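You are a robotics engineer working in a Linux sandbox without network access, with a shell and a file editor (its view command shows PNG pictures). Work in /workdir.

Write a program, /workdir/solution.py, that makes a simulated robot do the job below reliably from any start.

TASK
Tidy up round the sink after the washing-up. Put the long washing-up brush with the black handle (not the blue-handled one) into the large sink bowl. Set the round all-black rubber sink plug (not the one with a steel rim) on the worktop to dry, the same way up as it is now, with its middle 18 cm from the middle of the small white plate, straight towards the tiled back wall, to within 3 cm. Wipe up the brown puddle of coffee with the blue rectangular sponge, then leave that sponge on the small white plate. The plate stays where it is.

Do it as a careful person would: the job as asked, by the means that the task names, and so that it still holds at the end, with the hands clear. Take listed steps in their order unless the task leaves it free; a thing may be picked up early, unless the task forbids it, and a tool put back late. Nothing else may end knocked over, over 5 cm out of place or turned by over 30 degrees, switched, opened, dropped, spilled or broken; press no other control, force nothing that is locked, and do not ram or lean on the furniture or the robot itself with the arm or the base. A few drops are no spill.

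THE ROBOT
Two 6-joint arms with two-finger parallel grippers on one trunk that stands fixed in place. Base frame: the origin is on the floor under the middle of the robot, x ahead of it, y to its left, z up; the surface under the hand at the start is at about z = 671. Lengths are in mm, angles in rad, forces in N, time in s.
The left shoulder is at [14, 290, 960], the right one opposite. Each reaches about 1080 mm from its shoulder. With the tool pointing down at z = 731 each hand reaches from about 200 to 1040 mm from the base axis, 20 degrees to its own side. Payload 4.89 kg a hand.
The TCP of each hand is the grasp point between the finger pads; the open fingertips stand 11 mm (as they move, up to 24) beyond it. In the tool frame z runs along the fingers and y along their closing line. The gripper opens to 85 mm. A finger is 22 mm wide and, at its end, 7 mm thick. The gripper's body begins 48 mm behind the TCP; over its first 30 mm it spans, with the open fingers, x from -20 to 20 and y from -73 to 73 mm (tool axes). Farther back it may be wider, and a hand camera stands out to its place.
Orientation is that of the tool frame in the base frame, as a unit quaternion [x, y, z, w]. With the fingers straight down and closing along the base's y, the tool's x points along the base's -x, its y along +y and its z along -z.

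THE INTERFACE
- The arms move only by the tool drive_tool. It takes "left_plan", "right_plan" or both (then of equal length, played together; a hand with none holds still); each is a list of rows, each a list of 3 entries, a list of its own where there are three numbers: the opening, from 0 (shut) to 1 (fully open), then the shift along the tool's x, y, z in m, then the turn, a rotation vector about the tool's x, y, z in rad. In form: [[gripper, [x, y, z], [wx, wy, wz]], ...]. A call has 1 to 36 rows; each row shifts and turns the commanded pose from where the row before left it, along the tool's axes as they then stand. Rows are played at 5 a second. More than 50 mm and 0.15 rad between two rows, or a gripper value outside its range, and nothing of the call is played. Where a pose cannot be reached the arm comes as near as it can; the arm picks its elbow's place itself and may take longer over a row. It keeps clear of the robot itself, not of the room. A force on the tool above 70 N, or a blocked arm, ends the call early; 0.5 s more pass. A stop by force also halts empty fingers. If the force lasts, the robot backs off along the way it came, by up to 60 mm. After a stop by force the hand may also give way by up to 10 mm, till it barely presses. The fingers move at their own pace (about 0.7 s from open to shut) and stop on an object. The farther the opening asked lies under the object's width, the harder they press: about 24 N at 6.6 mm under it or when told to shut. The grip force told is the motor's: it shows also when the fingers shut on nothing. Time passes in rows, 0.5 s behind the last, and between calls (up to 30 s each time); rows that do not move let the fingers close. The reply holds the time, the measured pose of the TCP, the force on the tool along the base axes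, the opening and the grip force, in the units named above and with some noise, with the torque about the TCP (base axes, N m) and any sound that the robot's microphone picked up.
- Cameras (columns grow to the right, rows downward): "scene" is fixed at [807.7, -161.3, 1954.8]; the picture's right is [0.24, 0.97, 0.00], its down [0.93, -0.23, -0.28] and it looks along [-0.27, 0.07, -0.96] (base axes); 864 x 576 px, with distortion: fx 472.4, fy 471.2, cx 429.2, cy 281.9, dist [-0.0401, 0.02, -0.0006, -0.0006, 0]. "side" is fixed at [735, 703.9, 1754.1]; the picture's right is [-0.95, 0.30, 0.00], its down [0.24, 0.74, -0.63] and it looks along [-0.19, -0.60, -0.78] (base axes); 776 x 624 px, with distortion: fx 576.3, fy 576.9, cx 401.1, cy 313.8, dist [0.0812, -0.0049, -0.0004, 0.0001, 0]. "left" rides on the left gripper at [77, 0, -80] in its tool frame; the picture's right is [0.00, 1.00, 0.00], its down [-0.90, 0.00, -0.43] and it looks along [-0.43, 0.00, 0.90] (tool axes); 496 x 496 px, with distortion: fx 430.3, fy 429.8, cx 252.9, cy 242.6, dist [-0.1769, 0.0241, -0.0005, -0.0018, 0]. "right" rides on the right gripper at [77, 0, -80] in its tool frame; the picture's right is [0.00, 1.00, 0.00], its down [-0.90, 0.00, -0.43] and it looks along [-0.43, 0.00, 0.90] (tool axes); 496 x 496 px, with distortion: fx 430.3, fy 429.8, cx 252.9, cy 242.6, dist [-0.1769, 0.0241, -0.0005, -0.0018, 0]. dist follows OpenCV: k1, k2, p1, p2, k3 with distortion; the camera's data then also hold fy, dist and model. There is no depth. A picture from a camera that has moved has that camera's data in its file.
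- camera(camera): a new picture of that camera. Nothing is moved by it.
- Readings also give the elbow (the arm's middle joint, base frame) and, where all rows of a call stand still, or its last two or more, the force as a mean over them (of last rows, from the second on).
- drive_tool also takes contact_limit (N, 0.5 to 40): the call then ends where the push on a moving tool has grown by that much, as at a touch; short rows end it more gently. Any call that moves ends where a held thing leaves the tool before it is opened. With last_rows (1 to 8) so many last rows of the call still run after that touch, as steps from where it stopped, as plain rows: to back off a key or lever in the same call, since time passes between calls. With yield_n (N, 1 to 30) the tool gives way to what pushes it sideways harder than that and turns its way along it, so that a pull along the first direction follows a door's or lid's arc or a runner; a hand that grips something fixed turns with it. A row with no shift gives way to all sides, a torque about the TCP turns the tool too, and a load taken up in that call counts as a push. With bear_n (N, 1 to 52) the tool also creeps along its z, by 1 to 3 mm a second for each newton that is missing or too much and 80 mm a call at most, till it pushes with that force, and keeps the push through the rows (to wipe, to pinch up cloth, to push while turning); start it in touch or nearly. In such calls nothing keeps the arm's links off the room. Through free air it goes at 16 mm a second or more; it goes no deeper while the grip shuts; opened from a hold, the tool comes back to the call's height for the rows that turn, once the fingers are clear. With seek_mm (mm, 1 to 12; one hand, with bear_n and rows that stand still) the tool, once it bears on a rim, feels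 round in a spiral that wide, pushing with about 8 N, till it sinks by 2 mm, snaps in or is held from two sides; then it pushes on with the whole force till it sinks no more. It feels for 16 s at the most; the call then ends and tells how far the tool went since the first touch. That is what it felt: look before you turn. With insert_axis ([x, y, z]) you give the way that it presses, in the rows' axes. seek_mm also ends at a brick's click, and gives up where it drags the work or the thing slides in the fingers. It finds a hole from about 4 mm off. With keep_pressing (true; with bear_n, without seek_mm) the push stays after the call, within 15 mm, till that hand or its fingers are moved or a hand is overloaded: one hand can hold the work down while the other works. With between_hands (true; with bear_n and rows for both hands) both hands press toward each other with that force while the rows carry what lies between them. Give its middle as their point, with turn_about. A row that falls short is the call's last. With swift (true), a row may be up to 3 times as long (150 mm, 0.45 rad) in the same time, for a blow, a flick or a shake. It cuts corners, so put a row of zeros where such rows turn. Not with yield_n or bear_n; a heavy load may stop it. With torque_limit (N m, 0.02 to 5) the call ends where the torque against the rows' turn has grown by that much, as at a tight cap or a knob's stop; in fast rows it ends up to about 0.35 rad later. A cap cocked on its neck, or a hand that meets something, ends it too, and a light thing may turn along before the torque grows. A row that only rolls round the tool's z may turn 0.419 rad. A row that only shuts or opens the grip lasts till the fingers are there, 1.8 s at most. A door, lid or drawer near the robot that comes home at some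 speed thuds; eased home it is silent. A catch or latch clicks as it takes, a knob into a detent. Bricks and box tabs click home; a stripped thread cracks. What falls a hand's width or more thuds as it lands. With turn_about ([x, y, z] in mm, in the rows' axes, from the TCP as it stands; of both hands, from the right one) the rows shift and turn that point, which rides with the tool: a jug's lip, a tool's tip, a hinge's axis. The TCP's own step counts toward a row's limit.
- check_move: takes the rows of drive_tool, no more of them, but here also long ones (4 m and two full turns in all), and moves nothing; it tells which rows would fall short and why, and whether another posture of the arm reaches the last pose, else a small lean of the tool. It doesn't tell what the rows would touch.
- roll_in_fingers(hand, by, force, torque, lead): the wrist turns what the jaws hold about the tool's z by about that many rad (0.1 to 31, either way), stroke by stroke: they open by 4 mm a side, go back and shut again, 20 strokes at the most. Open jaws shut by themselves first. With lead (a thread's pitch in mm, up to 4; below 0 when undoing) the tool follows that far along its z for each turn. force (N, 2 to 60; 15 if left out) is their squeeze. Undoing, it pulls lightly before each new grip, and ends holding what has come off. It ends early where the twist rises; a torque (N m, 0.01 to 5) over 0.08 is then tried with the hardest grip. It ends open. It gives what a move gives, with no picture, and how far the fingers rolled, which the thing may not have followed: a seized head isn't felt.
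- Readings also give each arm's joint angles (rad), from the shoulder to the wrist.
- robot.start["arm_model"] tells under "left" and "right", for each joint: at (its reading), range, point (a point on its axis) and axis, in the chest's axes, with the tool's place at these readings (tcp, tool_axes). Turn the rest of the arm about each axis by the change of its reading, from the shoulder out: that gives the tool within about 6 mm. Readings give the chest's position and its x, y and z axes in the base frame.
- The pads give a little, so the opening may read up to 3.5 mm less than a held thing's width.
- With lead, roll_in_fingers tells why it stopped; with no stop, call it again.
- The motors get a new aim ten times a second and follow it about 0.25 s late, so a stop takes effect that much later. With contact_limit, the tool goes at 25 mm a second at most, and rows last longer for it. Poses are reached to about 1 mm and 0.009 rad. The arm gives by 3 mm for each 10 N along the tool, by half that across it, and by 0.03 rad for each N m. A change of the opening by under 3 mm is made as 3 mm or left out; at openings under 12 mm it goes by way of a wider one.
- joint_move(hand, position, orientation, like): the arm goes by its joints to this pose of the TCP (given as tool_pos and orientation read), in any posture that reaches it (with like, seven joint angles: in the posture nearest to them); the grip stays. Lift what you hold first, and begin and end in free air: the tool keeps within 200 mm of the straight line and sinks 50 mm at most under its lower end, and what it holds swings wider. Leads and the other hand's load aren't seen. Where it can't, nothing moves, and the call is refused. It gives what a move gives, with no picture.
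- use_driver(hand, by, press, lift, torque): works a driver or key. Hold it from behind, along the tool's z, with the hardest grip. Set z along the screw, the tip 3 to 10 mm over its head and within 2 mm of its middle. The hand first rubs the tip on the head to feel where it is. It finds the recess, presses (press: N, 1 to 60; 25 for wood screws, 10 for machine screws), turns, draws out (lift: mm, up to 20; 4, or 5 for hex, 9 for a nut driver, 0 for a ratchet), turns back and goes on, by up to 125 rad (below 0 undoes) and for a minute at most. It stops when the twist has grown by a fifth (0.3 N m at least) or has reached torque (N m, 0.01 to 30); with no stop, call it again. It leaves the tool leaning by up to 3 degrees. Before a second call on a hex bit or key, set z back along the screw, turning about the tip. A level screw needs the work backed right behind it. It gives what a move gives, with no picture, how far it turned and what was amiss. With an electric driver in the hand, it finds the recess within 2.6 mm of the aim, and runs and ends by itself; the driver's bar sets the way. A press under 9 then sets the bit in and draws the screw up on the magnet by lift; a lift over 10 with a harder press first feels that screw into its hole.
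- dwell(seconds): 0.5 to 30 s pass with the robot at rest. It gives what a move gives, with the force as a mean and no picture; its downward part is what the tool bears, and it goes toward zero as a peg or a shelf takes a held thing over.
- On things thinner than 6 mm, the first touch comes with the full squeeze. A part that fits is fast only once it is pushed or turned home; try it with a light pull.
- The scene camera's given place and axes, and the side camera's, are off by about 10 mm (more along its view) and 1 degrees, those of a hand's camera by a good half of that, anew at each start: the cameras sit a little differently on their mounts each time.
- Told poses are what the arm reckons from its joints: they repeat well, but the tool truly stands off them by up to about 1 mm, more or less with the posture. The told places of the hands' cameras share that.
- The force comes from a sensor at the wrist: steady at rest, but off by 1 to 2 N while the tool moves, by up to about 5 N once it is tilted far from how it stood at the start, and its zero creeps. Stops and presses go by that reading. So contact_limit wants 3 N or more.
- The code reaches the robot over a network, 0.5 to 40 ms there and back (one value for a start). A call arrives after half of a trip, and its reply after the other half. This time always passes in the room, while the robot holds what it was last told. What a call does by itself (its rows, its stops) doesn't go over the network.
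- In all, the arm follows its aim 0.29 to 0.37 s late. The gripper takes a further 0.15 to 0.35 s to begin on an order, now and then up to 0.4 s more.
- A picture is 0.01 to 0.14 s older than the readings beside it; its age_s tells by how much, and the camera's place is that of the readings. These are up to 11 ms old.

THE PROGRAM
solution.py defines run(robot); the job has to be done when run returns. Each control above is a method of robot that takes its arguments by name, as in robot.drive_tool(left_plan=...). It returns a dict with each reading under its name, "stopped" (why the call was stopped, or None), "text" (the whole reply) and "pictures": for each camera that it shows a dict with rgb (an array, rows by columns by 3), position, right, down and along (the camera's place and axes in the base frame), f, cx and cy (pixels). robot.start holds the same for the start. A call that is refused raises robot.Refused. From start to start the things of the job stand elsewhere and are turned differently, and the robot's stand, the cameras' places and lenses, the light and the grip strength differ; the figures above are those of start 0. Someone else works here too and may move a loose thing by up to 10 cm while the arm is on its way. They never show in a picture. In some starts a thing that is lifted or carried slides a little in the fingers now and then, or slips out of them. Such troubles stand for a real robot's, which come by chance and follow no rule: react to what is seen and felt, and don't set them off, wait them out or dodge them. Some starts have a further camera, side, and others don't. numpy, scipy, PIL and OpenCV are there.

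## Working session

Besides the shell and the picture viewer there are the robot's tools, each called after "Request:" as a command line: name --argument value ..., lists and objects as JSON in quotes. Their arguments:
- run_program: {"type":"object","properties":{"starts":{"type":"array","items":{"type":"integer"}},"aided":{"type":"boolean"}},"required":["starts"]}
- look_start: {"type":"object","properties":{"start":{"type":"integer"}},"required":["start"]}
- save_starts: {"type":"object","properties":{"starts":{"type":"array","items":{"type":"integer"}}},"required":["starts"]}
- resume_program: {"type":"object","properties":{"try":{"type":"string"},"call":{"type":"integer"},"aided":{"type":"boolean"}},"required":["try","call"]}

Start 0 reads:
clock: 0.0
left_tool_pos: [454.0, 137.0, 1222.7]
left_orientation: [0.0, 1.0, 0.0, 0.0]
left_ft_force: [0.0, 0.0, 0.0]
left_wrist_torque: [0.0, 0.0, 0.0]
left_gripper_width: 85.1
left_gripper_force: 0.1
left_joint angles: [0.342, -0.04, 0.0, 1.405, 1.365, 1.571, 0.342]
left_elbow: [41.1, 418.8, 1385.2]
right_tool_pos: [473.2, -299.5, 1196.5]
right_orientation: [-0.004, 1.0, -0.002, 0.002]
right_ft_force: [0.0, 0.0, 0.0]
right_wrist_torque: [0.0, 0.0, 0.0]
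right_gripper_width: 85.1
right_gripper_force: 0.0
right_joint angles: [-0.03, -0.187, 0.0, 1.602, 1.421, 1.574, -0.038]
right_elbow: [-19.1, -411.0, 1377.9]
chest position: [-0.1, 0.2, 960.0]
chest axes: [[1.0, 0.0, 0.0], [0.0, 1.0, 0.0], [0.0, 0.0, 1.0]]
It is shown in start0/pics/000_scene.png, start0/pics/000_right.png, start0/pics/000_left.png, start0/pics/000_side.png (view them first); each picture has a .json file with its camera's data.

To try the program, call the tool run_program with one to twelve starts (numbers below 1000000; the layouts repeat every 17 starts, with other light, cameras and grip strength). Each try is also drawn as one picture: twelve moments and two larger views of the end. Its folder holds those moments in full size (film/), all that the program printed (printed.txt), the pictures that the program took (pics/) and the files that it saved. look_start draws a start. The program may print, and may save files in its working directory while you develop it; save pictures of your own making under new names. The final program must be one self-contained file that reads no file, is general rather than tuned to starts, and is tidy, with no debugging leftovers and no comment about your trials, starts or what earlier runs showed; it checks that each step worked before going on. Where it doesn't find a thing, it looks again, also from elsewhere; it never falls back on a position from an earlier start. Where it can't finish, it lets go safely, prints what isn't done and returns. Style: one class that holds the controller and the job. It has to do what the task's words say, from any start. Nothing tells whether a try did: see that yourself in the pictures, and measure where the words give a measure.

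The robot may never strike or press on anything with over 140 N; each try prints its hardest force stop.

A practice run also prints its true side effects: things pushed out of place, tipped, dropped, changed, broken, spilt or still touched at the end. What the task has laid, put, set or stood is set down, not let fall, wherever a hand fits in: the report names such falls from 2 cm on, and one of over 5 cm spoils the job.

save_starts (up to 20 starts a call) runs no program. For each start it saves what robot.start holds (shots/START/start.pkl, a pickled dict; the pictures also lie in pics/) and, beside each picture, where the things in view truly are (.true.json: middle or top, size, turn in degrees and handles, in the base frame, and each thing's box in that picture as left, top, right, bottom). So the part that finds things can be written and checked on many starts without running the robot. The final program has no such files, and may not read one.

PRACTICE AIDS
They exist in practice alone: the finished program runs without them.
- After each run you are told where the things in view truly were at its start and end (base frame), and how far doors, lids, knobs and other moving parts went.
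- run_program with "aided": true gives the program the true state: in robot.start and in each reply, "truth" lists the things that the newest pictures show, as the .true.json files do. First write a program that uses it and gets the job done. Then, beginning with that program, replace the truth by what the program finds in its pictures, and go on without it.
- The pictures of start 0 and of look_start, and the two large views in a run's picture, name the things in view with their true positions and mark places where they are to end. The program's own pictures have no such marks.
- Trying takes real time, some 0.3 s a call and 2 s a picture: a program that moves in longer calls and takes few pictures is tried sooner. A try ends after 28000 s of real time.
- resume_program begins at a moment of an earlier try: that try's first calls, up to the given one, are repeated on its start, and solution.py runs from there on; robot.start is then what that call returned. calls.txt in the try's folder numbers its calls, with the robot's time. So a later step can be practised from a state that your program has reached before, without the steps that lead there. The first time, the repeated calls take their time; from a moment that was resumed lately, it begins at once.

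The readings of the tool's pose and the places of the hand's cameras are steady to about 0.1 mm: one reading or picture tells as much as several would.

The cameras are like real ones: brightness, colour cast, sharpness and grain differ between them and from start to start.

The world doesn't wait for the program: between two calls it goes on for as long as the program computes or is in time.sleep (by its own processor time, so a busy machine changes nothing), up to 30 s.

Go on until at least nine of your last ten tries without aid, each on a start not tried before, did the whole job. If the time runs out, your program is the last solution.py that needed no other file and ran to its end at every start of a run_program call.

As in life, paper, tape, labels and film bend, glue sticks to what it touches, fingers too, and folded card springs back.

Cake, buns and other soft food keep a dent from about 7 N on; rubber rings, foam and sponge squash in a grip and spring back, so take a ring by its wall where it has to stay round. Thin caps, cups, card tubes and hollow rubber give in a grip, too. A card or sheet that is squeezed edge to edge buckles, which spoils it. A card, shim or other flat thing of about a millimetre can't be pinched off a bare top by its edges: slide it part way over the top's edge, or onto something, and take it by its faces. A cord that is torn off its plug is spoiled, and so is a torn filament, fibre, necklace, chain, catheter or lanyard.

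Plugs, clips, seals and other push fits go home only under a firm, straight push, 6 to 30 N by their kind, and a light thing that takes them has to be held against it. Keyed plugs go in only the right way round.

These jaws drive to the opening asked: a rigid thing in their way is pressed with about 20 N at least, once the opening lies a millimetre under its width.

```bash
cd /workdir; ls -laR . | head -50; for f in start0/pics/*.json; do echo $f; cat $f; echo; done; nproc; free -g; python3 -c "import cv2, scipy, numpy; print(cv2.__version__, scipy.__version__, numpy.__version__)"; pip list 2>/dev/null
```

```text
.:
total 16
drwxr-xr-x  4 agent agent 4096 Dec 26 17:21 .
drwxr-xr-x 22 root  root  4096 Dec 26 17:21 ..
drwxr-xr-x  2 agent agent 4096 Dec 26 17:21 pics
drwxr-xr-x  3 agent agent 4096 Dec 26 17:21 start0

./pics:
total 8
drwxr-xr-x 2 agent agent 4096 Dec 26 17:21 .
drwxr-xr-x 4 agent agent 4096 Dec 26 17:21 ..

./start0:
total 12
drwxr-xr-x 3 agent agent 4096 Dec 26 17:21 .
drwxr-xr-x 4 agent agent 4096 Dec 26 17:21 ..
drwxr-xr-x 2 agent agent 4096 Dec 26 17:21 pics

./start0/pics:
total 2108
drwxr-xr-x 2 agent agent   4096 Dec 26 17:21 .
drwxr-xr-x 3 agent agent   4096 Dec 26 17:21 ..
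-rw-r--r-- 1 agent agent    273 Jan  1  1970 000_left.json
-rw-r--r-- 1 agent agent 369307 Jan  1  1970 000_left.png
-rw-r--r-- 1 agent agent    272 Jan  1  1970 000_right.json
-rw-r--r-- 1 agent agent 288527 Jan  1  1970 000_right.png
-rw-r--r-- 1 agent agent    274 Jan  1  1970 000_scene.json
-rw-r--r-- 1 agent agent 782460 Jan  1  1970 000_scene.png
-rw-r--r-- 1 agent agent    272 Jan  1  1970 000_side.json
-rw-r--r-- 1 agent agent 680102 Jan  1  1970 000_side.png
start0/pics/000_left.json
{"position": [377.4, 137.1, 1302.8], "right": [0.0007, 1.0, 0.0012], "down": [0.9022, -0.0012, 0.4313], "along": [0.4313, 0.0008, -0.9022], "f": 430.3, "cx": 252.9, "cy": 242.6, "fy": 429.8, "dist": [-0.1769, 0.0241, -0.0005, -0.0018, 0], "model": "radial", "age_s": 0.044}
start0/pics/000_right.json
{"position": [396.0, -300.6, 1276.2], "right": [-0.0081, 1.0, -0.0028], "down": [0.9004, 0.0085, 0.435], "along": [0.435, 0.001, -0.9004], "f": 430.3, "cx": 252.9, "cy": 242.6, "fy": 429.8, "dist": [-0.1769, 0.0241, -0.0005, -0.0018, 0], "model": "radial", "age_s": 0.043}
start0/pics/000_scene.json
{"position": [807.7, -161.3, 1954.8], "right": [0.2406, 0.9706, 0.0], "down": [0.9331, -0.2312, -0.2755], "along": [-0.2674, 0.0663, -0.9613], "f": 472.4, "cx": 429.2, "cy": 281.9, "fy": 471.2, "dist": [-0.0401, 0.02, -0.0006, -0.0006, 0], "model": "radial", "age_s": 0.061}
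start0/pics/000_side.json
{"position": [735.0, 703.9, 1754.1], "right": [-0.9527, 0.304, 0.0], "down": [0.2364, 0.741, -0.6285], "along": [-0.191, -0.5987, -0.7778], "f": 576.3, "cx": 401.1, "cy": 313.8, "fy": 576.9, "dist": [0.0812, -0.0049, -0.0004, 0.0001, 0], "model": "radial", "age_s": 0.102}
2
               total        used        free      shared  buff/cache   available
Mem:               3           0           3           0           0           3
Swap:              0           0           0
4.12.0 1.16.1 2.3.5
```

View /workdir/start0/pics/000_scene.png

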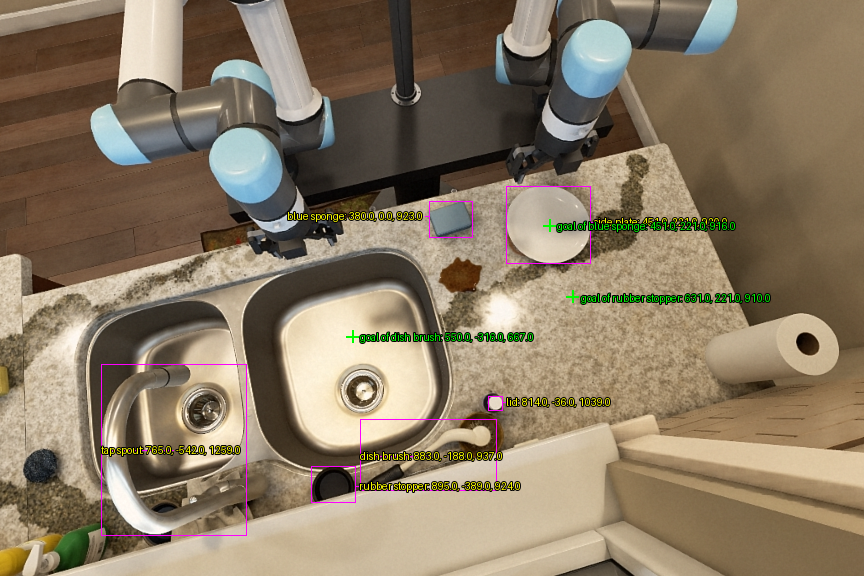

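View /workdir/start0/pics/000_side.png

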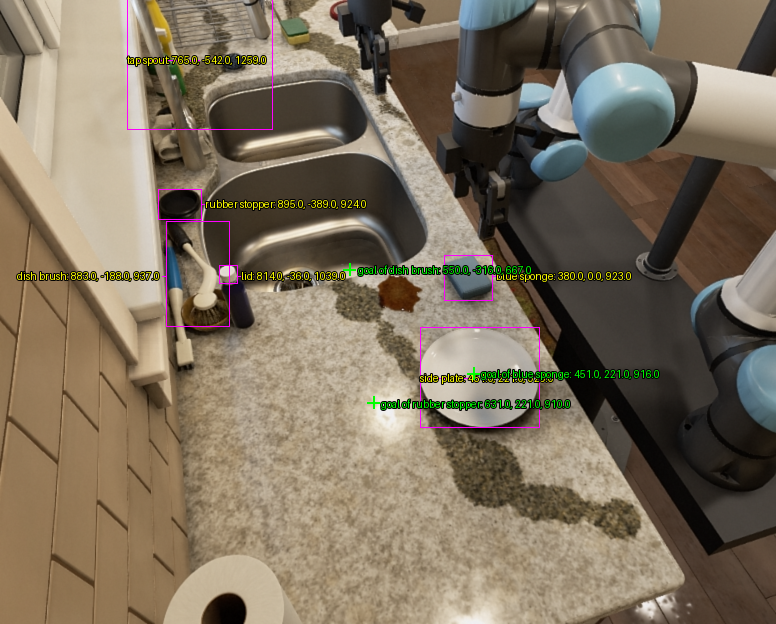

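View /workdir/start0/pics/000_left.png

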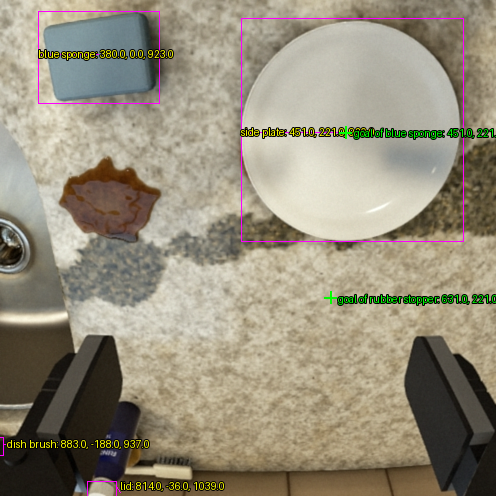

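View /workdir/start0/pics/000_right.png

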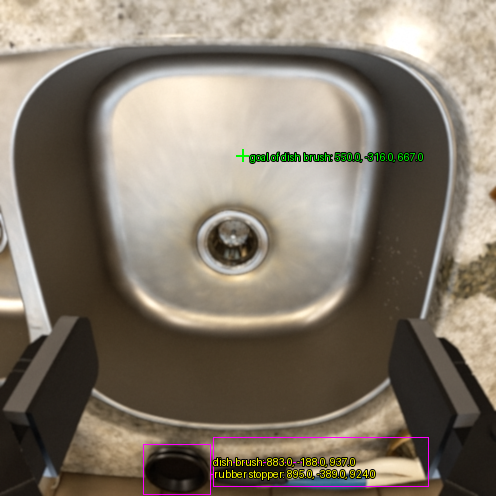

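Request:
save_starts --starts '[0,1,2,3,4,5,6,7,8,9,10,11,12,13,14,15,16]'

```text
shots/0: start.pkl, pics/000_scene.true.json, pics/000_right.true.json, pics/000_left.true.json, pics/000_side.true.json
shots/1: start.pkl, pics/000_scene.true.json, pics/000_right.true.json, pics/000_left.true.json, pics/000_side.true.json
shots/2: start.pkl, pics/000_scene.true.json, pics/000_right.true.json, pics/000_left.true.json, pics/000_side.true.json
shots/3: start.pkl, pics/000_scene.true.json, pics/000_right.true.json, pics/000_left.true.json, pics/000_side.true.json
shots/4: start.pkl, pics/000_scene.true.json, pics/000_right.true.json, pics/000_left.true.json, pics/000_side.true.json
shots/5: start.pkl, pics/000_scene.true.json, pics/000_right.true.json, pics/000_left.true.json, pics/000_side.true.json
shots/6: start.pkl, pics/000_scene.true.json, pics/000_right.true.json, pics/000_left.true.json, pics/000_side.true.json
shots/7: start.pkl, pics/000_scene.true.json, pics/000_right.true.json, pics/000_left.true.json, pics/000_side.true.json
shots/8: start.pkl, pics/000_scene.true.json, pics/000_right.true.json, pics/000_left.true.json, pics/000_side.true.json
shots/9: start.pkl, pics/000_scene.true.json, pics/000_right.true.json, pics/000_left.true.json, pics/000_side.true.json
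shots/10: start.pkl, pics/000_scene.true.json, pics/000_right.true.json, pics/000_left.true.json, pics/000_side.true.json
shots/11: start.pkl, pics/000_scene.true.json, pics/000_right.true.json, pics/000_left.true.json, pics/000_side.true.json
shots/12: start.pkl, pics/000_scene.true.json, pics/000_right.true.json, pics/000_left.true.json, pics/000_side.true.json
shots/13: start.pkl, pics/000_scene.true.json, pics/000_right.true.json, pics/000_left.true.json, pics/000_side.true.json
shots/14: start.pkl, pics/000_scene.true.json, pics/000_right.true.json, pics/000_left.true.json, pics/000_side.true.json
shots/15: start.pkl, pics/000_scene.true.json, pics/000_right.true.json, pics/000_left.true.json, pics/000_side.true.json
shots/16: start.pkl, pics/000_scene.true.json, pics/000_right.true.json, pics/000_left.true.json, pics/000_side.true.json
```

```bash
cd /workdir; ls -R shots/0 shots/1; cat shots/0/pics/000_scene.true.json; echo; cat shots/0/pics/000_side.true.json; echo; python3 -c "
import pickle
d=pickle.load(open('shots/0/start.pkl','rb'))
for k,v in d.items():
    if k=='pictures':
        for c,p in v.items():
            print(c,{a:(b if a!='rgb' else b.shape) for a,b in p.items()})
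    else: print(k,':',v)
"
```

```text
shots/0:
pics
start.pkl

shots/0/pics:
000_left.json
000_left.png
000_left.true.json
000_right.json
000_right.png
000_right.true.json
000_scene.json
000_scene.png
000_scene.true.json
000_side.json
000_side.png
000_side.true.json

shots/1:
pics
start.pkl

shots/1/pics:
000_left.json
000_left.png
000_left.true.json
000_right.json
000_right.png
000_right.true.json
000_scene.json
000_scene.png
000_scene.true.json
000_side.json
000_side.png
000_side.true.json
{"time_s": 0.0, "things": [{"name": "dish brush", "centre": [883.0, -188.0, 937.0], "size": [309.0, 94.0, 50.0], "yaw": -90.0, "tilt": 1, "foot_top_z": [910.0, 965.0], "box": [360, 419, 496, 490]}, {"name": "large sink bowl", "top": [550.0, -316.0, 667.0], "size": [317.0, 150.0], "yaw": -90.0}, {"name": "rubber stopper", "centre": [895.0, -389.0, 924.0], "size": [87.0, 87.0, 28.0], "yaw": -90.0, "tilt": 0, "foot_top_z": [910.0, 938.0], "box": [311, 466, 355, 502]}, {"name": "left worktop", "top": [550.0, 320.0, 910.0], "size": [500.0, 420.0], "yaw": -90.0}, {"name": "blue sponge", "centre": [380.0, 0.0, 923.0], "corners": [[413.0, -40.0, 924.0], [407.0, 45.0, 924.0], [347.0, 40.0, 923.0], [353.0, -45.0, 924.0]], "top_z": 936.0, "box": [429, 201, 472, 237]}, {"name": "side plate", "top": [451.0, 221.0, 916.0], "size": [117.0, 117.0], "yaw": -90.0}, {"name": "side plate", "centre": [451.0, 221.0, 920.0], "size": [200.0, 197.0, 20.0], "yaw": -90.0, "tilt": 0, "foot_top_z": [910.0, 930.0], "box": [506, 186, 590, 263]}, {"name": "tap spout", "centre": [765.0, -542.0, 1259.0], "handles": [[649.0, -542.0, 1242.0]], "moves": "turns", "axis": [0.0, 0.0, 1.0], "pivot": [851.0, -542.0, 1020.0], "now": 0.0, "shut_open": [-42.0, 42.0], "box": [101, 364, 246, 535]}, {"name": "lid", "centre": [814.0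, -36.0, 1039.0], "size": [26.0, 26.0, 16.0], "yaw": -50.0, "tilt": 0, "foot_top_z": [1030.0, 1047.0], "box": [488, 396, 502, 410]}]}
{"time_s": 0.0, "things": [{"name": "dish brush", "centre": [883.0, -188.0, 937.0], "size": [309.0, 94.0, 50.0], "yaw": -90.0, "tilt": 1, "foot_top_z": [910.0, 965.0], "box": [166, 221, 229, 326]}, {"name": "large sink bowl", "top": [550.0, -316.0, 667.0], "size": [317.0, 150.0], "yaw": -90.0}, {"name": "rubber stopper", "centre": [895.0, -389.0, 924.0], "size": [87.0, 87.0, 28.0], "yaw": -90.0, "tilt": 0, "foot_top_z": [910.0, 938.0], "box": [158, 189, 201, 219]}, {"name": "left worktop", "top": [550.0, 320.0, 910.0], "size": [500.0, 420.0], "yaw": -90.0}, {"name": "blue sponge", "centre": [380.0, 0.0, 923.0], "corners": [[413.0, -40.0, 924.0], [407.0, 45.0, 924.0], [347.0, 40.0, 923.0], [353.0, -45.0, 924.0]], "top_z": 936.0, "box": [444, 255, 492, 300]}, {"name": "side plate", "top": [451.0, 221.0, 916.0], "size": [117.0, 117.0], "yaw": -90.0}, {"name": "side plate", "centre": [451.0, 221.0, 920.0], "size": [200.0, 197.0, 20.0], "yaw": -90.0, "tilt": 0, "foot_top_z": [910.0, 930.0], "box": [420, 327, 539, 427]}, {"name": "tap spout", "centre": [765.0, -542.0, 1259.0], "handles": [[649.0, -542.0, 1242.0]], "moves": "turns", "axis": [0.0, 0.0, 1.0], "pivot": [851.0, -542.0, 1020.0], "now": 0.0, "shut_open": [-42.0, 42.0], "box": [127, -14, 272, 129]}, {"name": "lid", "centre": [814.0, -36.0, 1039.0], "size": [26.0, 26.0, 16.0], "yaw": -50.0, "tilt": 0, "foot_top_z": [1030.0, 1047.0], "box": [219, 265, 237, 283]}]}
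stopped : None
text : clock: 0.0
left_tool_pos: [454.0, 137.0, 1222.7]
left_orientation: [0.0, 1.0, 0.0, 0.0]
left_ft_force: [0.0, 0.0, 0.0]
left_wrist_torque: [0.0, 0.0, 0.0]
left_gripper_width: 85.1
left_gripper_force: 0.1
left_joint angles: [0.342, -0.04, 0.0, 1.405, 1.365, 1.571, 0.342]
left_elbow: [41.1, 418.8, 1385.2]
right_tool_pos: [473.2, -299.5, 1196.5]
right_orientation: [-0.004, 1.0, -0.002, 0.002]
right_ft_force: [0.0, 0.0, 0.0]
right_wrist_torque: [0.0, 0.0, 0.0]
right_gripper_width: 85.1
right_gripper_force: 0.0
right_joint angles: [-0.03, -0.187, 0.0, 1.602, 1.421, 1.574, -0.038]
right_elbow: [-19.1, -411.0, 1377.9]
chest position: [-0.1, 0.2, 960.0]
chest axes: [[1.0, 0.0, 0.0], [0.0, 1.0, 0.0], [0.0, 0.0, 1.0]]
clock : 0.0
left_tool_pos : [454.0, 137.0, 1222.7]
left_orientation : [0.0, 1.0, 0.0, 0.0]
left_ft_force : [0.0, 0.0, 0.0]
left_wrist_torque : [0.0, 0.0, 0.0]
left_gripper_width : 85.1
left_gripper_force : 0.1
left_joint angles : [0.342, -0.04, 0.0, 1.405, 1.365, 1.571, 0.342]
left_elbow : [41.1, 418.8, 1385.2]
right_tool_pos : [473.2, -299.5, 1196.5]
right_orientation : [-0.004, 1.0, -0.002, 0.002]
right_ft_force : [0.0, 0.0, 0.0]
right_wrist_torque : [0.0, 0.0, 0.0]
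right_gripper_width : 85.1
right_gripper_force : 0.0
right_joint angles : [-0.03, -0.187, 0.0, 1.602, 1.421, 1.574, -0.038]
right_elbow : [-19.1, -411.0, 1377.9]
chest position : [-0.1, 0.2, 960.0]
chest axes : [[1.0, 0.0, 0.0], [0.0, 1.0, 0.0], [0.0, 0.0, 1.0]]
scene {'position': array([ 807.7, -161.3, 1954.8]), 'right': array([0.2406, 0.9706, 0.    ]), 'down': array([ 0.9331, -0.2312, -0.2755]), 'along': array([-0.2674,  0.0663, -0.9613]), 'f': 472.4, 'cx': 429.2, 'cy': 281.9, 'fy': 471.2, 'dist': array([-0.0401,  0.02  , -0.0006, -0.0006,  0.    ]), 'model': 'radial', 'age_s': 0.061, 'rgb': (576, 864, 3)}
right {'position': array([ 396. , -300.6, 1276.2]), 'right': array([-0.0081,  1.    , -0.0028]), 'down': array([0.9004, 0.0085, 0.435 ]), 'along': array([ 0.435 ,  0.001 , -0.9004]), 'f': 430.3, 'cx': 252.9, 'cy': 242.6, 'fy': 429.8, 'dist': array([-0.1769,  0.0241, -0.0005, -0.0018,  0.    ]), 'model': 'radial', 'age_s': 0.043, 'rgb': (496, 496, 3)}
left {'position': array([ 377.4,  137.1, 1302.8]), 'right': array([7.0e-04, 1.0e+00, 1.2e-03]), 'down': array([ 0.9022, -0.0012,  0.4313]), 'along': array([ 4.313e-01,  8.000e-04, -9.022e-01]), 'f': 430.3, 'cx': 252.9, 'cy': 242.6, 'fy': 429.8, 'dist': array([-0.1769,  0.0241, -0.0005, -0.0018,  0.    ]), 'model': 'radial', 'age_s': 0.044, 'rgb': (496, 496, 3)}
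side {'position': array([ 735. ,  703.9, 1754.1]), 'right': array([-0.9527,  0.304 ,  0.    ]), 'down': array([ 0.2364,  0.741 , -0.6285]), 'along': array([-0.191 , -0.5987, -0.7778]), 'f': 576.3, 'cx': 401.1, 'cy': 313.8, 'fy': 576.9, 'dist': array([ 0.0812, -0.0049, -0.0004,  0.0001,  0.    ]), 'model': 'radial', 'age_s': 0.102, 'rgb': (624, 776, 3)}
arm_model : {'left': {'at': [0.34296, -0.04067, 0.0, 1.40569, 1.36467, 1.57062, 0.34278], 'range': [[-2.96706, 2.96706], [-1.65806, 1.95477], [0.0, 0.0], [0.03491, 2.86234], [-1.15192, 4.76475], [-2.96706, 2.96706], [-3.05433, 3.05433]], 'point': [[60.0, 420.0, 0.0], [13.6, 290.0, 0.0], [13.6, 290.0, 0.0], [41.3, 419.2, 424.6], [402.7, 290.2, 504.8], [360.0, 170.6, 504.8], [454.2, 137.0, 404.8]], 'axis': [[0.0, 0.0, -1.0], [0.3363, 0.9418, 0.0], [0.0, 0.0, 0.0], [0.3363, 0.9418, 0.0], [-0.3363, -0.9418, 0.0], [0.9418, -0.3363, -0.0002], [0.0003, 0.0001, 1.0]], 'slides': [False, False, False, False, False, False, False], 'tcp': [454.1, 137.0, 262.7], 'tool_axes': [[-1.0, 0.0001, 0.0003], [0.0001, 1.0, -0.0001], [-0.0003, -0.0001, -1.0]]}, 'right': {'at': [-0.03019, -0.18692, 0.0, 1.60274, 1.41983, 1.57446, -0.03857], 'range': [[-2.96706, 2.96706], [-1.65806, 1.95477], [0.0, 0.0], [0.03491, 2.86234], [-1.15192, 4.76475], [-2.96706, 2.96706], [-3.05433, 3.05433]], 'point': [[60.0, -420.0, 0.0], [64.2, -282.1, 0.0], [64.2, -282.1, 0.0], [-18.7, -410.6, 417.6], [368.4, -422.3, 478.1], [372.2, -295.4, 478.1], [472.6, -298.7, 378.5]], 'axis': [[0.0, 0.0, 1.0], [0.0301, 0.9995, 0.0], [0.0, 0.0, 0.0], [0.0301, 0.9995, 0.0], [-0.0301, -0.9995, 0.0], [-0.9995, 0.0301, -0.004], [0.0039, -0.0038, -1.0]], 'slides': [False, False, False, False, False, False, False], 'tcp': [473.1, -299.3, 236.5], 'tool_axes': [[-1.0, -0.0084, -0.0039], [-0.0084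, 1.0, -0.0038], [0.0039, -0.0038, -1.0]]}}
```

```bash
cd /workdir; mkdir -p dev; cat > dev/summ.py <<'E'
import json,glob,pickle,sys
for s in range(17):
    d=pickle.load(open(f'shots/{s}/start.pkl','rb'))
    T={}
    for f in glob.glob(f'shots/{s}/pics/*.true.json'):
        for t in json.load(open(f))['things']:
            T[t['name']+('_top' if 'top' in t else '')]=t
    print('---',s,list(d['pictures']),d['left_tool_pos'],d['right_tool_pos'],d['chest position'], d['pictures']['scene']['position'])
    for k,t in T.items():
        print('   ',k,t.get('centre',t.get('top')),t.get('size'),t.get('yaw'),t.get('tilt'),t.get('foot_top_z'),t.get('corners',''),t.get('now',''))
E
python3 dev/summ.py
python3 - <<'E'
from PIL import Image
for k,grp in enumerate([range(1,7),range(7,13),range(13,17)]):
    ims=[Image.open(f'/workdir/shots/{s}/pics/000_scene.png') for s in grp]
    W=Image.new('RGB',(864*2,576*3))
    for i,im in enumerate(ims): W.paste(im,((i%2)*864,(i//2)*576))
    W.save(f'/workdir/dev/m{k}.png')
    print([im.size for im in ims])
E
```

```text
--- 0 ['scene', 'right', 'left', 'side'] [454.0, 137.0, 1222.7] [473.2, -299.5, 1196.5] [-0.1, 0.2, 960.0] [ 807.7 -161.3 1954.8]
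    dish brush [883.0, -188.0, 937.0] [309.0, 94.0, 50.0] -90.0 1 [910.0, 965.0]  
    large sink bowl_top [550.0, -316.0, 667.0] [317.0, 150.0] -90.0 None None  
    rubber stopper [895.0, -389.0, 924.0] [87.0, 87.0, 28.0] -90.0 0 [910.0, 938.0]  
    left worktop_top [550.0, 320.0, 910.0] [500.0, 420.0] -90.0 None None  
    blue sponge [380.0, 0.0, 923.0] None None None None [[413.0, -40.0, 924.0], [407.0, 45.0, 924.0], [347.0, 40.0, 923.0], [353.0, -45.0, 924.0]] 
    side plate_top [451.0, 221.0, 916.0] [117.0, 117.0] -90.0 None None  
    side plate [451.0, 221.0, 920.0] [200.0, 197.0, 20.0] -90.0 0 [910.0, 930.0]  
    tap spout [765.0, -542.0, 1259.0] None None None None  0.0
    lid [814.0, -36.0, 1039.0] [26.0, 26.0, 16.0] -50.0 0 [1030.0, 1047.0]  
--- 1 ['scene', 'right', 'left', 'side'] [523.6, 200.2, 1188.6] [483.3, -283.3, 1148.1] [0.1, -0.2, 960.1] [ 604.5 -199.4 1984.6]
    dish brush [933.0, -138.0, 937.0] [309.0, 94.0, 50.0] -90.0 1 [910.0, 965.0]  
    large sink bowl_top [600.0, -266.0, 667.0] [317.0, 150.0] -90.0 None None  
    rubber stopper [945.0, -339.0, 924.0] [87.0, 87.0, 28.0] -90.0 0 [910.0, 938.0]  
    left worktop_top [600.0, 370.0, 910.0] [500.0, 420.0] -90.0 None None  
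    blue sponge [430.0, 50.0, 923.0] None None None None [[463.0, 10.0, 924.0], [457.0, 95.0, 924.0], [397.0, 90.0, 923.0], [403.0, 5.0, 924.0]] 
    side plate_top [428.0, 221.0, 916.0] [117.0, 117.0] -90.0 None None  
    side plate [428.0, 221.0, 920.0] [200.0, 197.0, 20.0] -90.0 0 [910.0, 930.0]  
    tap spout [815.0, -492.0, 1259.0] None None None None  0.0
    lid [864.0, 14.0, 1039.0] [26.0, 26.0, 16.0] -50.0 0 [1030.0, 1047.0]  
    top drawer [613.0, 332.0, 780.0] None None None None  0.0
    rinse aid bottle [864.0, 14.0, 977.0] [39.0, 39.0, 133.0] -50.0 0 [910.0, 1043.0]  
--- 2 ['scene', 'right', 'left', 'side'] [566.6, 188.1, 1151.2] [514.8, -220.5, 1174.2] [-0.1, -0.2, 959.9] [ 739.8  194.8 1975.3]
    dish brush [833.0, -138.0, 937.0] [309.0, 94.0, 50.0] -90.0 1 [910.0, 965.0]  
    large sink bowl_top [500.0, -266.0, 667.0] [317.0, 150.0] -90.0 None None  
    rubber stopper [845.0, -339.0, 924.0] [87.0, 87.0, 28.0] -90.0 0 [910.0, 938.0]  
    left worktop_top [500.0, 370.0, 910.0] [500.0, 420.0] -90.0 None None  
    blue sponge [330.0, 50.0, 923.0] None None None None [[363.0, 10.0, 924.0], [357.0, 95.0, 924.0], [297.0, 90.0, 923.0], [303.0, 5.0, 924.0]] 
    side plate_top [435.0, 317.0, 916.0] [117.0, 117.0] -90.0 None None  
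    lid [764.0, 14.0, 1039.0] [26.0, 26.0, 16.0] -50.0 0 [1030.0, 1047.0]  
    side plate [435.0, 317.0, 920.0] [200.0, 197.0, 20.0] -90.0 0 [910.0, 930.0]  
    rinse aid bottle [764.0, 14.0, 977.0] [39.0, 39.0, 133.0] -50.0 0 [910.0, 1043.0]  
    tap spout [715.0, -493.0, 1259.0] None None None None  0.0
    top drawer [513.0, 332.0, 780.0] None None None None  0.0
    brush dish [821.0, -20.0, 922.0] [96.0, 94.0, 24.0] -90.0 0 [910.0, 934.0]  
    straw brush [857.0, -127.0, 913.0] [134.0, 6.0, 6.0] -87.0 0 [910.0, 916.0]  
--- 3 ['scene', 'right', 'left', 'side'] [521.4, 206.2, 1192.0] [528.8, -186.0, 1153.2] [-0.1, 0.0, 960.0] [ 229.6  161.9 1934.8]
    dish brush [833.0, -188.0, 937.0] [309.0, 94.0, 50.0] -90.0 1 [910.0, 965.0]  
    large sink bowl_top [500.0, -316.0, 667.0] [317.0, 150.0] -90.0 None None  
    rubber stopper [845.0, -389.0, 924.0] [87.0, 87.0, 28.0] -90.0 0 [910.0, 938.0]  
    left worktop_top [500.0, 320.0, 910.0] [500.0, 420.0] -90.0 None None  
    blue sponge [330.0, 0.0, 923.0] None None None None [[363.0, -40.0, 924.0], [357.0, 45.0, 924.0], [297.0, 40.0, 923.0], [303.0, -45.0, 924.0]] 
    side plate_top [526.0, 400.0, 916.0] [117.0, 117.0] -90.0 None None  
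    lid [764.0, -36.0, 1039.0] [26.0, 26.0, 16.0] -50.0 0 [1030.0, 1047.0]  
    rinse aid bottle [764.0, -36.0, 977.0] [39.0, 39.0, 133.0] -50.0 0 [910.0, 1043.0]  
    side plate [526.0, 400.0, 920.0] [200.0, 197.0, 20.0] -90.0 0 [910.0, 930.0]  
    brush dish [821.0, -70.0, 922.0] [96.0, 94.0, 24.0] -90.0 0 [910.0, 934.0]  
    straw brush [857.0, -176.0, 913.0] [134.0, 6.0, 6.0] -87.0 0 [910.0, 916.0]  
    tap spout [715.0, -542.0, 1259.0] None None None None  0.0
    top drawer [513.0, 282.0, 780.0] None None None None  0.0
    pan brush [874.0, -120.0, 922.0] [333.0, 30.0, 36.0] -89.0 3 [894.0, 950.0]  
--- 4 ['scene', 'right', 'left', 'side'] [445.3, 163.4, 1208.0] [536.9, -162.3, 1152.7] [0.1, -0.0, 959.9] [ 740.7  405.5 1942.2]
    dish brush [883.0, -138.0, 937.0] [309.0, 94.0, 50.0] -90.0 1 [910.0, 965.0]  
    large sink bowl_top [550.0, -266.0, 667.0] [317.0, 150.0] -90.0 None None  
    rubber stopper [895.0, -339.0, 924.0] [87.0, 87.0, 28.0] -90.0 0 [910.0, 938.0]  
    left worktop_top [550.0, 370.0, 910.0] [500.0, 420.0] -90.0 None None  
    blue sponge [380.0, 50.0, 923.0] None None None None [[413.0, 10.0, 924.0], [407.0, 95.0, 924.0], [347.0, 90.0, 923.0], [353.0, 5.0, 924.0]] 
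    side plate_top [506.0, 431.0, 916.0] [117.0, 117.0] -90.0 None None  
    lid [814.0, 14.0, 1039.0] [26.0, 26.0, 16.0] -50.0 0 [1030.0, 1047.0]  
    rinse aid bottle [814.0, 14.0, 977.0] [39.0, 39.0, 133.0] -50.0 0 [910.0, 1043.0]  
    side plate [506.0, 431.0, 920.0] [200.0, 197.0, 20.0] -90.0 0 [910.0, 930.0]  
    tap spout [765.0, -492.0, 1259.0] None None None None  0.0
    brush dish [871.0, -20.0, 922.0] [96.0, 94.0, 24.0] -90.0 0 [910.0, 934.0]  
    straw brush [907.0, -126.0, 913.0] [134.0, 6.0, 6.0] -87.0 0 [910.0, 916.0]  
--- 5 ['scene', 'right', 'left', 'side'] [426.7, 207.8, 1238.7] [524.9, -196.8, 1169.3] [-0.1, -0.1, 960.0] [ 660.8  411.4 1950.3]
    dish brush [883.0, -138.0, 937.0] [309.0, 94.0, 50.0] -90.0 1 [910.0, 965.0]  
    large sink bowl_top [550.0, -266.0, 667.0] [317.0, 150.0] -90.0 None None  
    rubber stopper [895.0, -339.0, 924.0] [87.0, 87.0, 28.0] -90.0 0 [910.0, 938.0]  
    left worktop_top [550.0, 370.0, 910.0] [500.0, 420.0] -90.0 None None  
    blue sponge [380.0, 50.0, 923.0] None None None None [[413.0, 10.0, 924.0], [407.0, 95.0, 924.0], [347.0, 90.0, 923.0], [353.0, 5.0, 924.0]] 
    side plate_top [456.0, 438.0, 916.0] [117.0, 117.0] -90.0 None None  
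    lid [814.0, 14.0, 1039.0] [26.0, 26.0, 16.0] -50.0 0 [1030.0, 1047.0]  
    tap spout [765.0, -493.0, 1259.0] None None None None  0.0
    side plate [456.0, 438.0, 920.0] [200.0, 197.0, 20.0] -90.0 0 [910.0, 930.0]  
    rinse aid bottle [814.0, 14.0, 977.0] [39.0, 39.0, 133.0] -50.0 0 [910.0, 1043.0]  
--- 6 ['scene', 'right', 'left', 'side'] [482.4, 286.0, 1204.4] [408.5, -566.0, 1175.2] [-0.0, -0.0, 960.0] [ 575.6  196.7 2066.7]
    dish brush [883.0, -88.0, 937.0] [309.0, 94.0, 50.0] -90.0 1 [910.0, 965.0]  
    large sink bowl_top [550.0, -216.0, 667.0] [317.0, 150.0] -90.0 None None  
    rubber stopper [895.0, -289.0, 924.0] [87.0, 87.0, 28.0] -90.0 0 [910.0, 938.0]  
    left worktop_top [550.0, 420.0, 910.0] [500.0, 420.0] -90.0 None None  
    blue sponge [380.0, 100.0, 923.0] None None None None [[413.0, 60.0, 924.0], [407.0, 145.0, 924.0], [347.0, 140.0, 923.0], [353.0, 55.0, 924.0]] 
    side plate_top [488.0, 559.0, 916.0] [117.0, 117.0] -90.0 None None  
    tap spout [765.0, -442.0, 1259.0] None None None None  0.0
    side plate [488.0, 559.0, 920.0] [200.0, 197.0, 20.0] -90.0 0 [910.0, 930.0]  
    lid [814.0, 64.0, 1039.0] [26.0, 26.0, 16.0] -50.0 0 [1030.0, 1047.0]  
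--- 7 ['scene', 'right', 'left', 'side'] [445.2, 164.5, 1235.7] [448.3, -153.5, 1242.5] [-0.0, -0.1, 960.0] [ 761.5  169.  1994. ]
    dish brush [883.0, -138.0, 937.0] [309.0, 94.0, 50.0] -90.0 1 [910.0, 965.0]  
    large sink bowl_top [550.0, -266.0, 667.0] [317.0, 150.0] -90.0 None None  
    rubber stopper [895.0, -339.0, 924.0] [87.0, 87.0, 28.0] -90.0 0 [910.0, 938.0]  
    left worktop_top [550.0, 370.0, 910.0] [500.0, 420.0] -90.0 None None  
    blue sponge [380.0, 50.0, 923.0] None None None None [[413.0, 10.0, 924.0], [407.0, 95.0, 924.0], [347.0, 90.0, 923.0], [353.0, 5.0, 924.0]] 
    side plate_top [405.0, 391.0, 916.0] [117.0, 117.0] -90.0 None None  
    side plate [405.0, 391.0, 920.0] [200.0, 197.0, 20.0] -90.0 0 [910.0, 930.0]  
    lid [814.0, 14.0, 1039.0] [26.0, 26.0, 16.0] -50.0 0 [1030.0, 1047.0]  
--- 8 ['scene', 'right', 'left', 'side'] [451.4, 145.3, 1209.6] [495.2, -262.4, 1210.1] [0.0, 0.1, 959.9] [ 838.   -20.5 1965.9]
    dish brush [883.0, -188.0, 937.0] [309.0, 94.0, 50.0] -90.0 1 [910.0, 965.0]  
    large sink bowl_top [550.0, -316.0, 667.0] [317.0, 150.0] -90.0 None None  
    rubber stopper [895.0, -389.0, 924.0] [87.0, 87.0, 28.0] -90.0 0 [910.0, 938.0]  
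    left worktop_top [550.0, 320.0, 910.0] [500.0, 420.0] -90.0 None None  
    blue sponge [380.0, 0.0, 923.0] None None None None [[413.0, -40.0, 924.0], [407.0, 45.0, 924.0], [347.0, 40.0, 923.0], [353.0, -45.0, 924.0]] 
    side plate_top [476.0, 397.0, 916.0] [117.0, 117.0] -90.0 None None  
    side plate [476.0, 397.0, 920.0] [200.0, 197.0, 20.0] -90.0 0 [910.0, 930.0]  
    tap spout [765.0, -543.0, 1259.0] None None None None  0.0
    lid [814.0, -36.0, 1039.0] [26.0, 26.0, 16.0] -50.0 0 [1030.0, 1047.0]  
--- 9 ['scene', 'right', 'left', 'side'] [437.9, 182.1, 1229.2] [446.8, -158.4, 1241.5] [0.1, -0.1, 959.9] [ 856.4 -147.6 1951.4]
    dish brush [883.0, -188.0, 937.0] [309.0, 94.0, 50.0] -90.0 1 [910.0, 965.0]  
    large sink bowl_top [550.0, -316.0, 667.0] [317.0, 150.0] -90.0 None None  
    rubber stopper [895.0, -389.0, 924.0] [87.0, 87.0, 28.0] -90.0 0 [910.0, 938.0]  
    left worktop_top [550.0, 320.0, 910.0] [500.0, 420.0] -90.0 None None  
    blue sponge [380.0, 0.0, 923.0] None None None None [[413.0, -40.0, 924.0], [407.0, 45.0, 924.0], [347.0, 40.0, 923.0], [353.0, -45.0, 924.0]] 
    side plate_top [414.0, 442.0, 916.0] [117.0, 117.0] -90.0 None None  
    side plate [414.0, 442.0, 920.0] [200.0, 197.0, 20.0] -90.0 0 [910.0, 930.0]  
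    lid [814.0, -36.0, 1039.0] [26.0, 26.0, 16.0] -50.0 0 [1030.0, 1047.0]  
--- 10 ['scene', 'right', 'left', 'side'] [536.0, 163.3, 1178.9] [568.3, -292.1, 1175.4] [-0.1, -0.1, 960.1] [ 483.4 -136.1 1998.3]
    dish brush [883.0, -188.0, 937.0] [309.0, 94.0, 50.0] -90.0 1 [910.0, 965.0]  
    large sink bowl_top [550.0, -316.0, 667.0] [317.0, 150.0] -90.0 None None  
    rubber stopper [895.0, -389.0, 924.0] [87.0, 87.0, 28.0] -90.0 0 [910.0, 938.0]  
    left worktop_top [550.0, 320.0, 910.0] [500.0, 420.0] -90.0 None None  
    blue sponge [380.0, 0.0, 923.0] None None None None [[413.0, -40.0, 924.0], [407.0, 45.0, 924.0], [347.0, 40.0, 923.0], [353.0, -45.0, 924.0]] 
    side plate_top [410.0, 229.0, 916.0] [117.0, 117.0] -90.0 None None  
    side plate [410.0, 229.0, 920.0] [200.0, 197.0, 20.0] -90.0 0 [910.0, 930.0]  
    tap spout [765.0, -543.0, 1259.0] None None None None  0.0
    lid [814.0, -36.0, 1039.0] [26.0, 26.0, 16.0] -50.0 0 [1030.0, 1047.0]  
    rinse aid bottle [814.0, -36.0, 977.0] [39.0, 39.0, 133.0] -50.0 0 [910.0, 1043.0]  
    top drawer [563.0, 282.0, 780.0] None None None None  0.0
    tap lever [844.0, -594.0, 1027.0] None None None None  0.0
    tap heat control [845.0, -588.0, 997.0] None None None None  0.0
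    straw brush [907.0, -177.0, 913.0] [134.0, 6.0, 6.0] -87.0 0 [910.0, 916.0]  
--- 11 ['scene', 'right', 'left', 'side'] [527.7, 189.1, 1195.3] [531.8, -175.9, 1143.7] [-0.2, 0.0, 960.1] [ 724.4   31.6 1997.2]
    dish brush [883.0, -188.0, 937.0] [309.0, 94.0, 50.0] -90.0 1 [910.0, 965.0]  
    large sink bowl_top [550.0, -316.0, 667.0] [317.0, 150.0] -90.0 None None  
    rubber stopper [895.0, -389.0, 924.0] [87.0, 87.0, 28.0] -90.0 0 [910.0, 938.0]  
    left worktop_top [550.0, 320.0, 910.0] [500.0, 420.0] -90.0 None None  
    blue sponge [380.0, 0.0, 923.0] None None None None [[413.0, -40.0, 924.0], [407.0, 45.0, 924.0], [347.0, 40.0, 923.0], [353.0, -45.0, 924.0]] 
    side plate_top [431.0, 458.0, 916.0] [117.0, 117.0] -90.0 None None  
    lid [814.0, -36.0, 1039.0] [26.0, 26.0, 16.0] -50.0 0 [1030.0, 1047.0]  
    rinse aid bottle [814.0, -36.0, 977.0] [39.0, 39.0, 133.0] -50.0 0 [910.0, 1043.0]  
    side plate [431.0, 458.0, 920.0] [200.0, 197.0, 20.0] -90.0 0 [910.0, 930.0]  
    brush dish [871.0, -70.0, 922.0] [96.0, 94.0, 24.0] -90.0 0 [910.0, 934.0]  
    top drawer [563.0, 282.0, 780.0] None None None None  0.0
    straw brush [907.0, -176.0, 913.0] [134.0, 6.0, 6.0] -87.0 0 [910.0, 916.0]  
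    tap spout [765.0, -542.0, 1259.0] None None None None  0.0
--- 12 ['scene', 'right', 'left', 'side'] [523.7, 199.2, 1191.7] [522.9, -201.9, 1208.0] [0.0, 0.0, 959.9] [ 708.2  -25.8 1990.9]
    dish brush [933.0, -138.0, 937.0] [309.0, 94.0, 50.0] -90.0 1 [910.0, 965.0]  
    large sink bowl_top [600.0, -266.0, 667.0] [317.0, 150.0] -90.0 None None  
    rubber stopper [945.0, -339.0, 924.0] [87.0, 87.0, 28.0] -90.0 0 [910.0, 938.0]  
    left worktop_top [600.0, 370.0, 910.0] [500.0, 420.0] -90.0 None None  
    blue sponge [430.0, 50.0, 923.0] None None None None [[463.0, 10.0, 924.0], [457.0, 95.0, 924.0], [397.0, 90.0, 923.0], [403.0, 5.0, 924.0]] 
    side plate_top [509.0, 419.0, 916.0] [117.0, 117.0] -90.0 None None  
    side plate [509.0, 419.0, 920.0] [200.0, 197.0, 20.0] -90.0 0 [910.0, 930.0]  
    lid [864.0, 14.0, 1039.0] [26.0, 26.0, 16.0] -50.0 0 [1030.0, 1047.0]  
    tap spout [815.0, -493.0, 1259.0] None None None None  0.0
    rinse aid bottle [864.0, 14.0, 977.0] [39.0, 39.0, 133.0] -50.0 0 [910.0, 1043.0]  
--- 13 ['scene', 'right', 'left', 'side'] [560.9, 248.7, 1183.3] [437.2, -184.8, 1242.1] [-0.1, 0.0, 959.9] [ 471.  -226.7 1938.4]
    dish brush [883.0, -138.0, 937.0] [309.0, 94.0, 50.0] -90.0 1 [910.0, 965.0]  
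    large sink bowl_top [550.0, -266.0, 667.0] [317.0, 150.0] -90.0 None None  
    rubber stopper [895.0, -339.0, 924.0] [87.0, 87.0, 28.0] -90.0 0 [910.0, 938.0]  
    left worktop_top [550.0, 370.0, 910.0] [500.0, 420.0] -90.0 None None  
    blue sponge [380.0, 50.0, 923.0] None None None None [[413.0, 10.0, 924.0], [407.0, 95.0, 924.0], [347.0, 90.0, 923.0], [353.0, 5.0, 924.0]] 
    side plate_top [512.0, 487.0, 916.0] [117.0, 117.0] -90.0 None None  
    side plate [512.0, 487.0, 920.0] [200.0, 197.0, 20.0] -90.0 0 [910.0, 930.0]  
    lid [814.0, 14.0, 1039.0] [26.0, 26.0, 16.0] -50.0 0 [1030.0, 1047.0]  
    rinse aid bottle [814.0, 14.0, 977.0] [39.0, 39.0, 133.0] -50.0 0 [910.0, 1043.0]  
--- 14 ['scene', 'right', 'left', 'side'] [518.7, 212.7, 1175.4] [429.2, -201.5, 1239.4] [-0.0, 0.1, 959.9] [ 421.4  -89.6 1996. ]
    dish brush [883.0, -188.0, 937.0] [309.0, 94.0, 50.0] -90.0 1 [910.0, 965.0]  
    large sink bowl_top [550.0, -316.0, 667.0] [317.0, 150.0] -90.0 None None  
    rubber stopper [895.0, -389.0, 924.0] [87.0, 87.0, 28.0] -90.0 0 [910.0, 938.0]  
    left worktop_top [550.0, 320.0, 910.0] [500.0, 420.0] -90.0 None None  
    blue sponge [380.0, 0.0, 923.0] None None None None [[413.0, -40.0, 924.0], [407.0, 45.0, 924.0], [347.0, 40.0, 923.0], [353.0, -45.0, 924.0]] 
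    side plate_top [420.0, 282.0, 916.0] [117.0, 117.0] -90.0 None None  
    side plate [420.0, 282.0, 920.0] [200.0, 197.0, 20.0] -90.0 0 [910.0, 930.0]  
    lid [814.0, -36.0, 1039.0] [26.0, 26.0, 16.0] -50.0 0 [1030.0, 1047.0]  
    rinse aid bottle [814.0, -36.0, 977.0] [39.0, 39.0, 133.0] -50.0 0 [910.0, 1043.0]  
--- 15 ['scene', 'right', 'left', 'side'] [494.7, 263.9, 1231.0] [455.5, -133.4, 1210.6] [-0.1, -0.0, 960.2] [ 737.7  237.5 1986.1]
    dish brush [883.0, -88.0, 937.0] [309.0, 94.0, 50.0] -90.0 1 [910.0, 965.0]  
    large sink bowl_top [550.0, -216.0, 667.0] [317.0, 150.0] -90.0 None None  
    rubber stopper [895.0, -289.0, 924.0] [87.0, 87.0, 28.0] -90.0 0 [910.0, 938.0]  
    left worktop_top [550.0, 420.0, 910.0] [500.0, 420.0] -90.0 None None  
    blue sponge [380.0, 100.0, 923.0] None None None None [[413.0, 60.0, 924.0], [407.0, 145.0, 924.0], [347.0, 140.0, 923.0], [353.0, 55.0, 924.0]] 
    side plate_top [508.0, 480.0, 916.0] [117.0, 117.0] -90.0 None None  
    side plate [508.0, 480.0, 920.0] [200.0, 197.0, 20.0] -90.0 0 [910.0, 930.0]  
    lid [814.0, 64.0, 1039.0] [26.0, 26.0, 16.0] -50.0 0 [1030.0, 1047.0]  
    tap spout [765.0, -442.0, 1259.0] None None None None  0.0
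--- 16 ['scene', 'right', 'left', 'side'] [541.2, 351.7, 1147.6] [464.6, -94.8, 1210.9] [-0.2, 0.1, 960.1] [ 695.7  279.9 1986.2]
    dish brush [883.0, -88.0, 937.0] [309.0, 94.0, 50.0] -90.0 1 [910.0, 965.0]  
    large sink bowl_top [550.0, -216.0, 667.0] [317.0, 150.0] -90.0 None None  
    rubber stopper [895.0, -289.0, 924.0] [87.0, 87.0, 28.0] -90.0 0 [910.0, 938.0]  
    left worktop_top [550.0, 420.0, 910.0] [500.0, 420.0] -90.0 None None  
    blue sponge [380.0, 100.0, 923.0] None None None None [[413.0, 60.0, 924.0], [408.0, 145.0, 924.0], [347.0, 140.0, 923.0], [353.0, 55.0, 924.0]] 
    side plate_top [507.0, 558.0, 916.0] [117.0, 117.0] -90.0 None None  
    side plate [507.0, 558.0, 920.0] [200.0, 197.0, 20.0] -90.0 0 [910.0, 930.0]  
    lid [814.0, 64.0, 1039.0] [26.0, 26.0, 16.0] -50.0 0 [1030.0, 1047.0]  
    kitchen roll [860.0, 620.0, 1025.0] [112.0, 112.0, 230.0] -90.0 0 [910.0, 1140.0]  
    rinse aid bottle [814.0, 64.0, 977.0] [39.0, 39.0, 133.0] -50.0 0 [910.0, 1043.0]  
[(864, 576), (864, 576), (864, 576), (864, 576), (864, 576), (864, 576)]
[(864, 576), (864, 576), (864, 576), (864, 576), (864, 576), (864, 576)]
[(864, 576), (864, 576), (864, 576), (864, 576)]
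```

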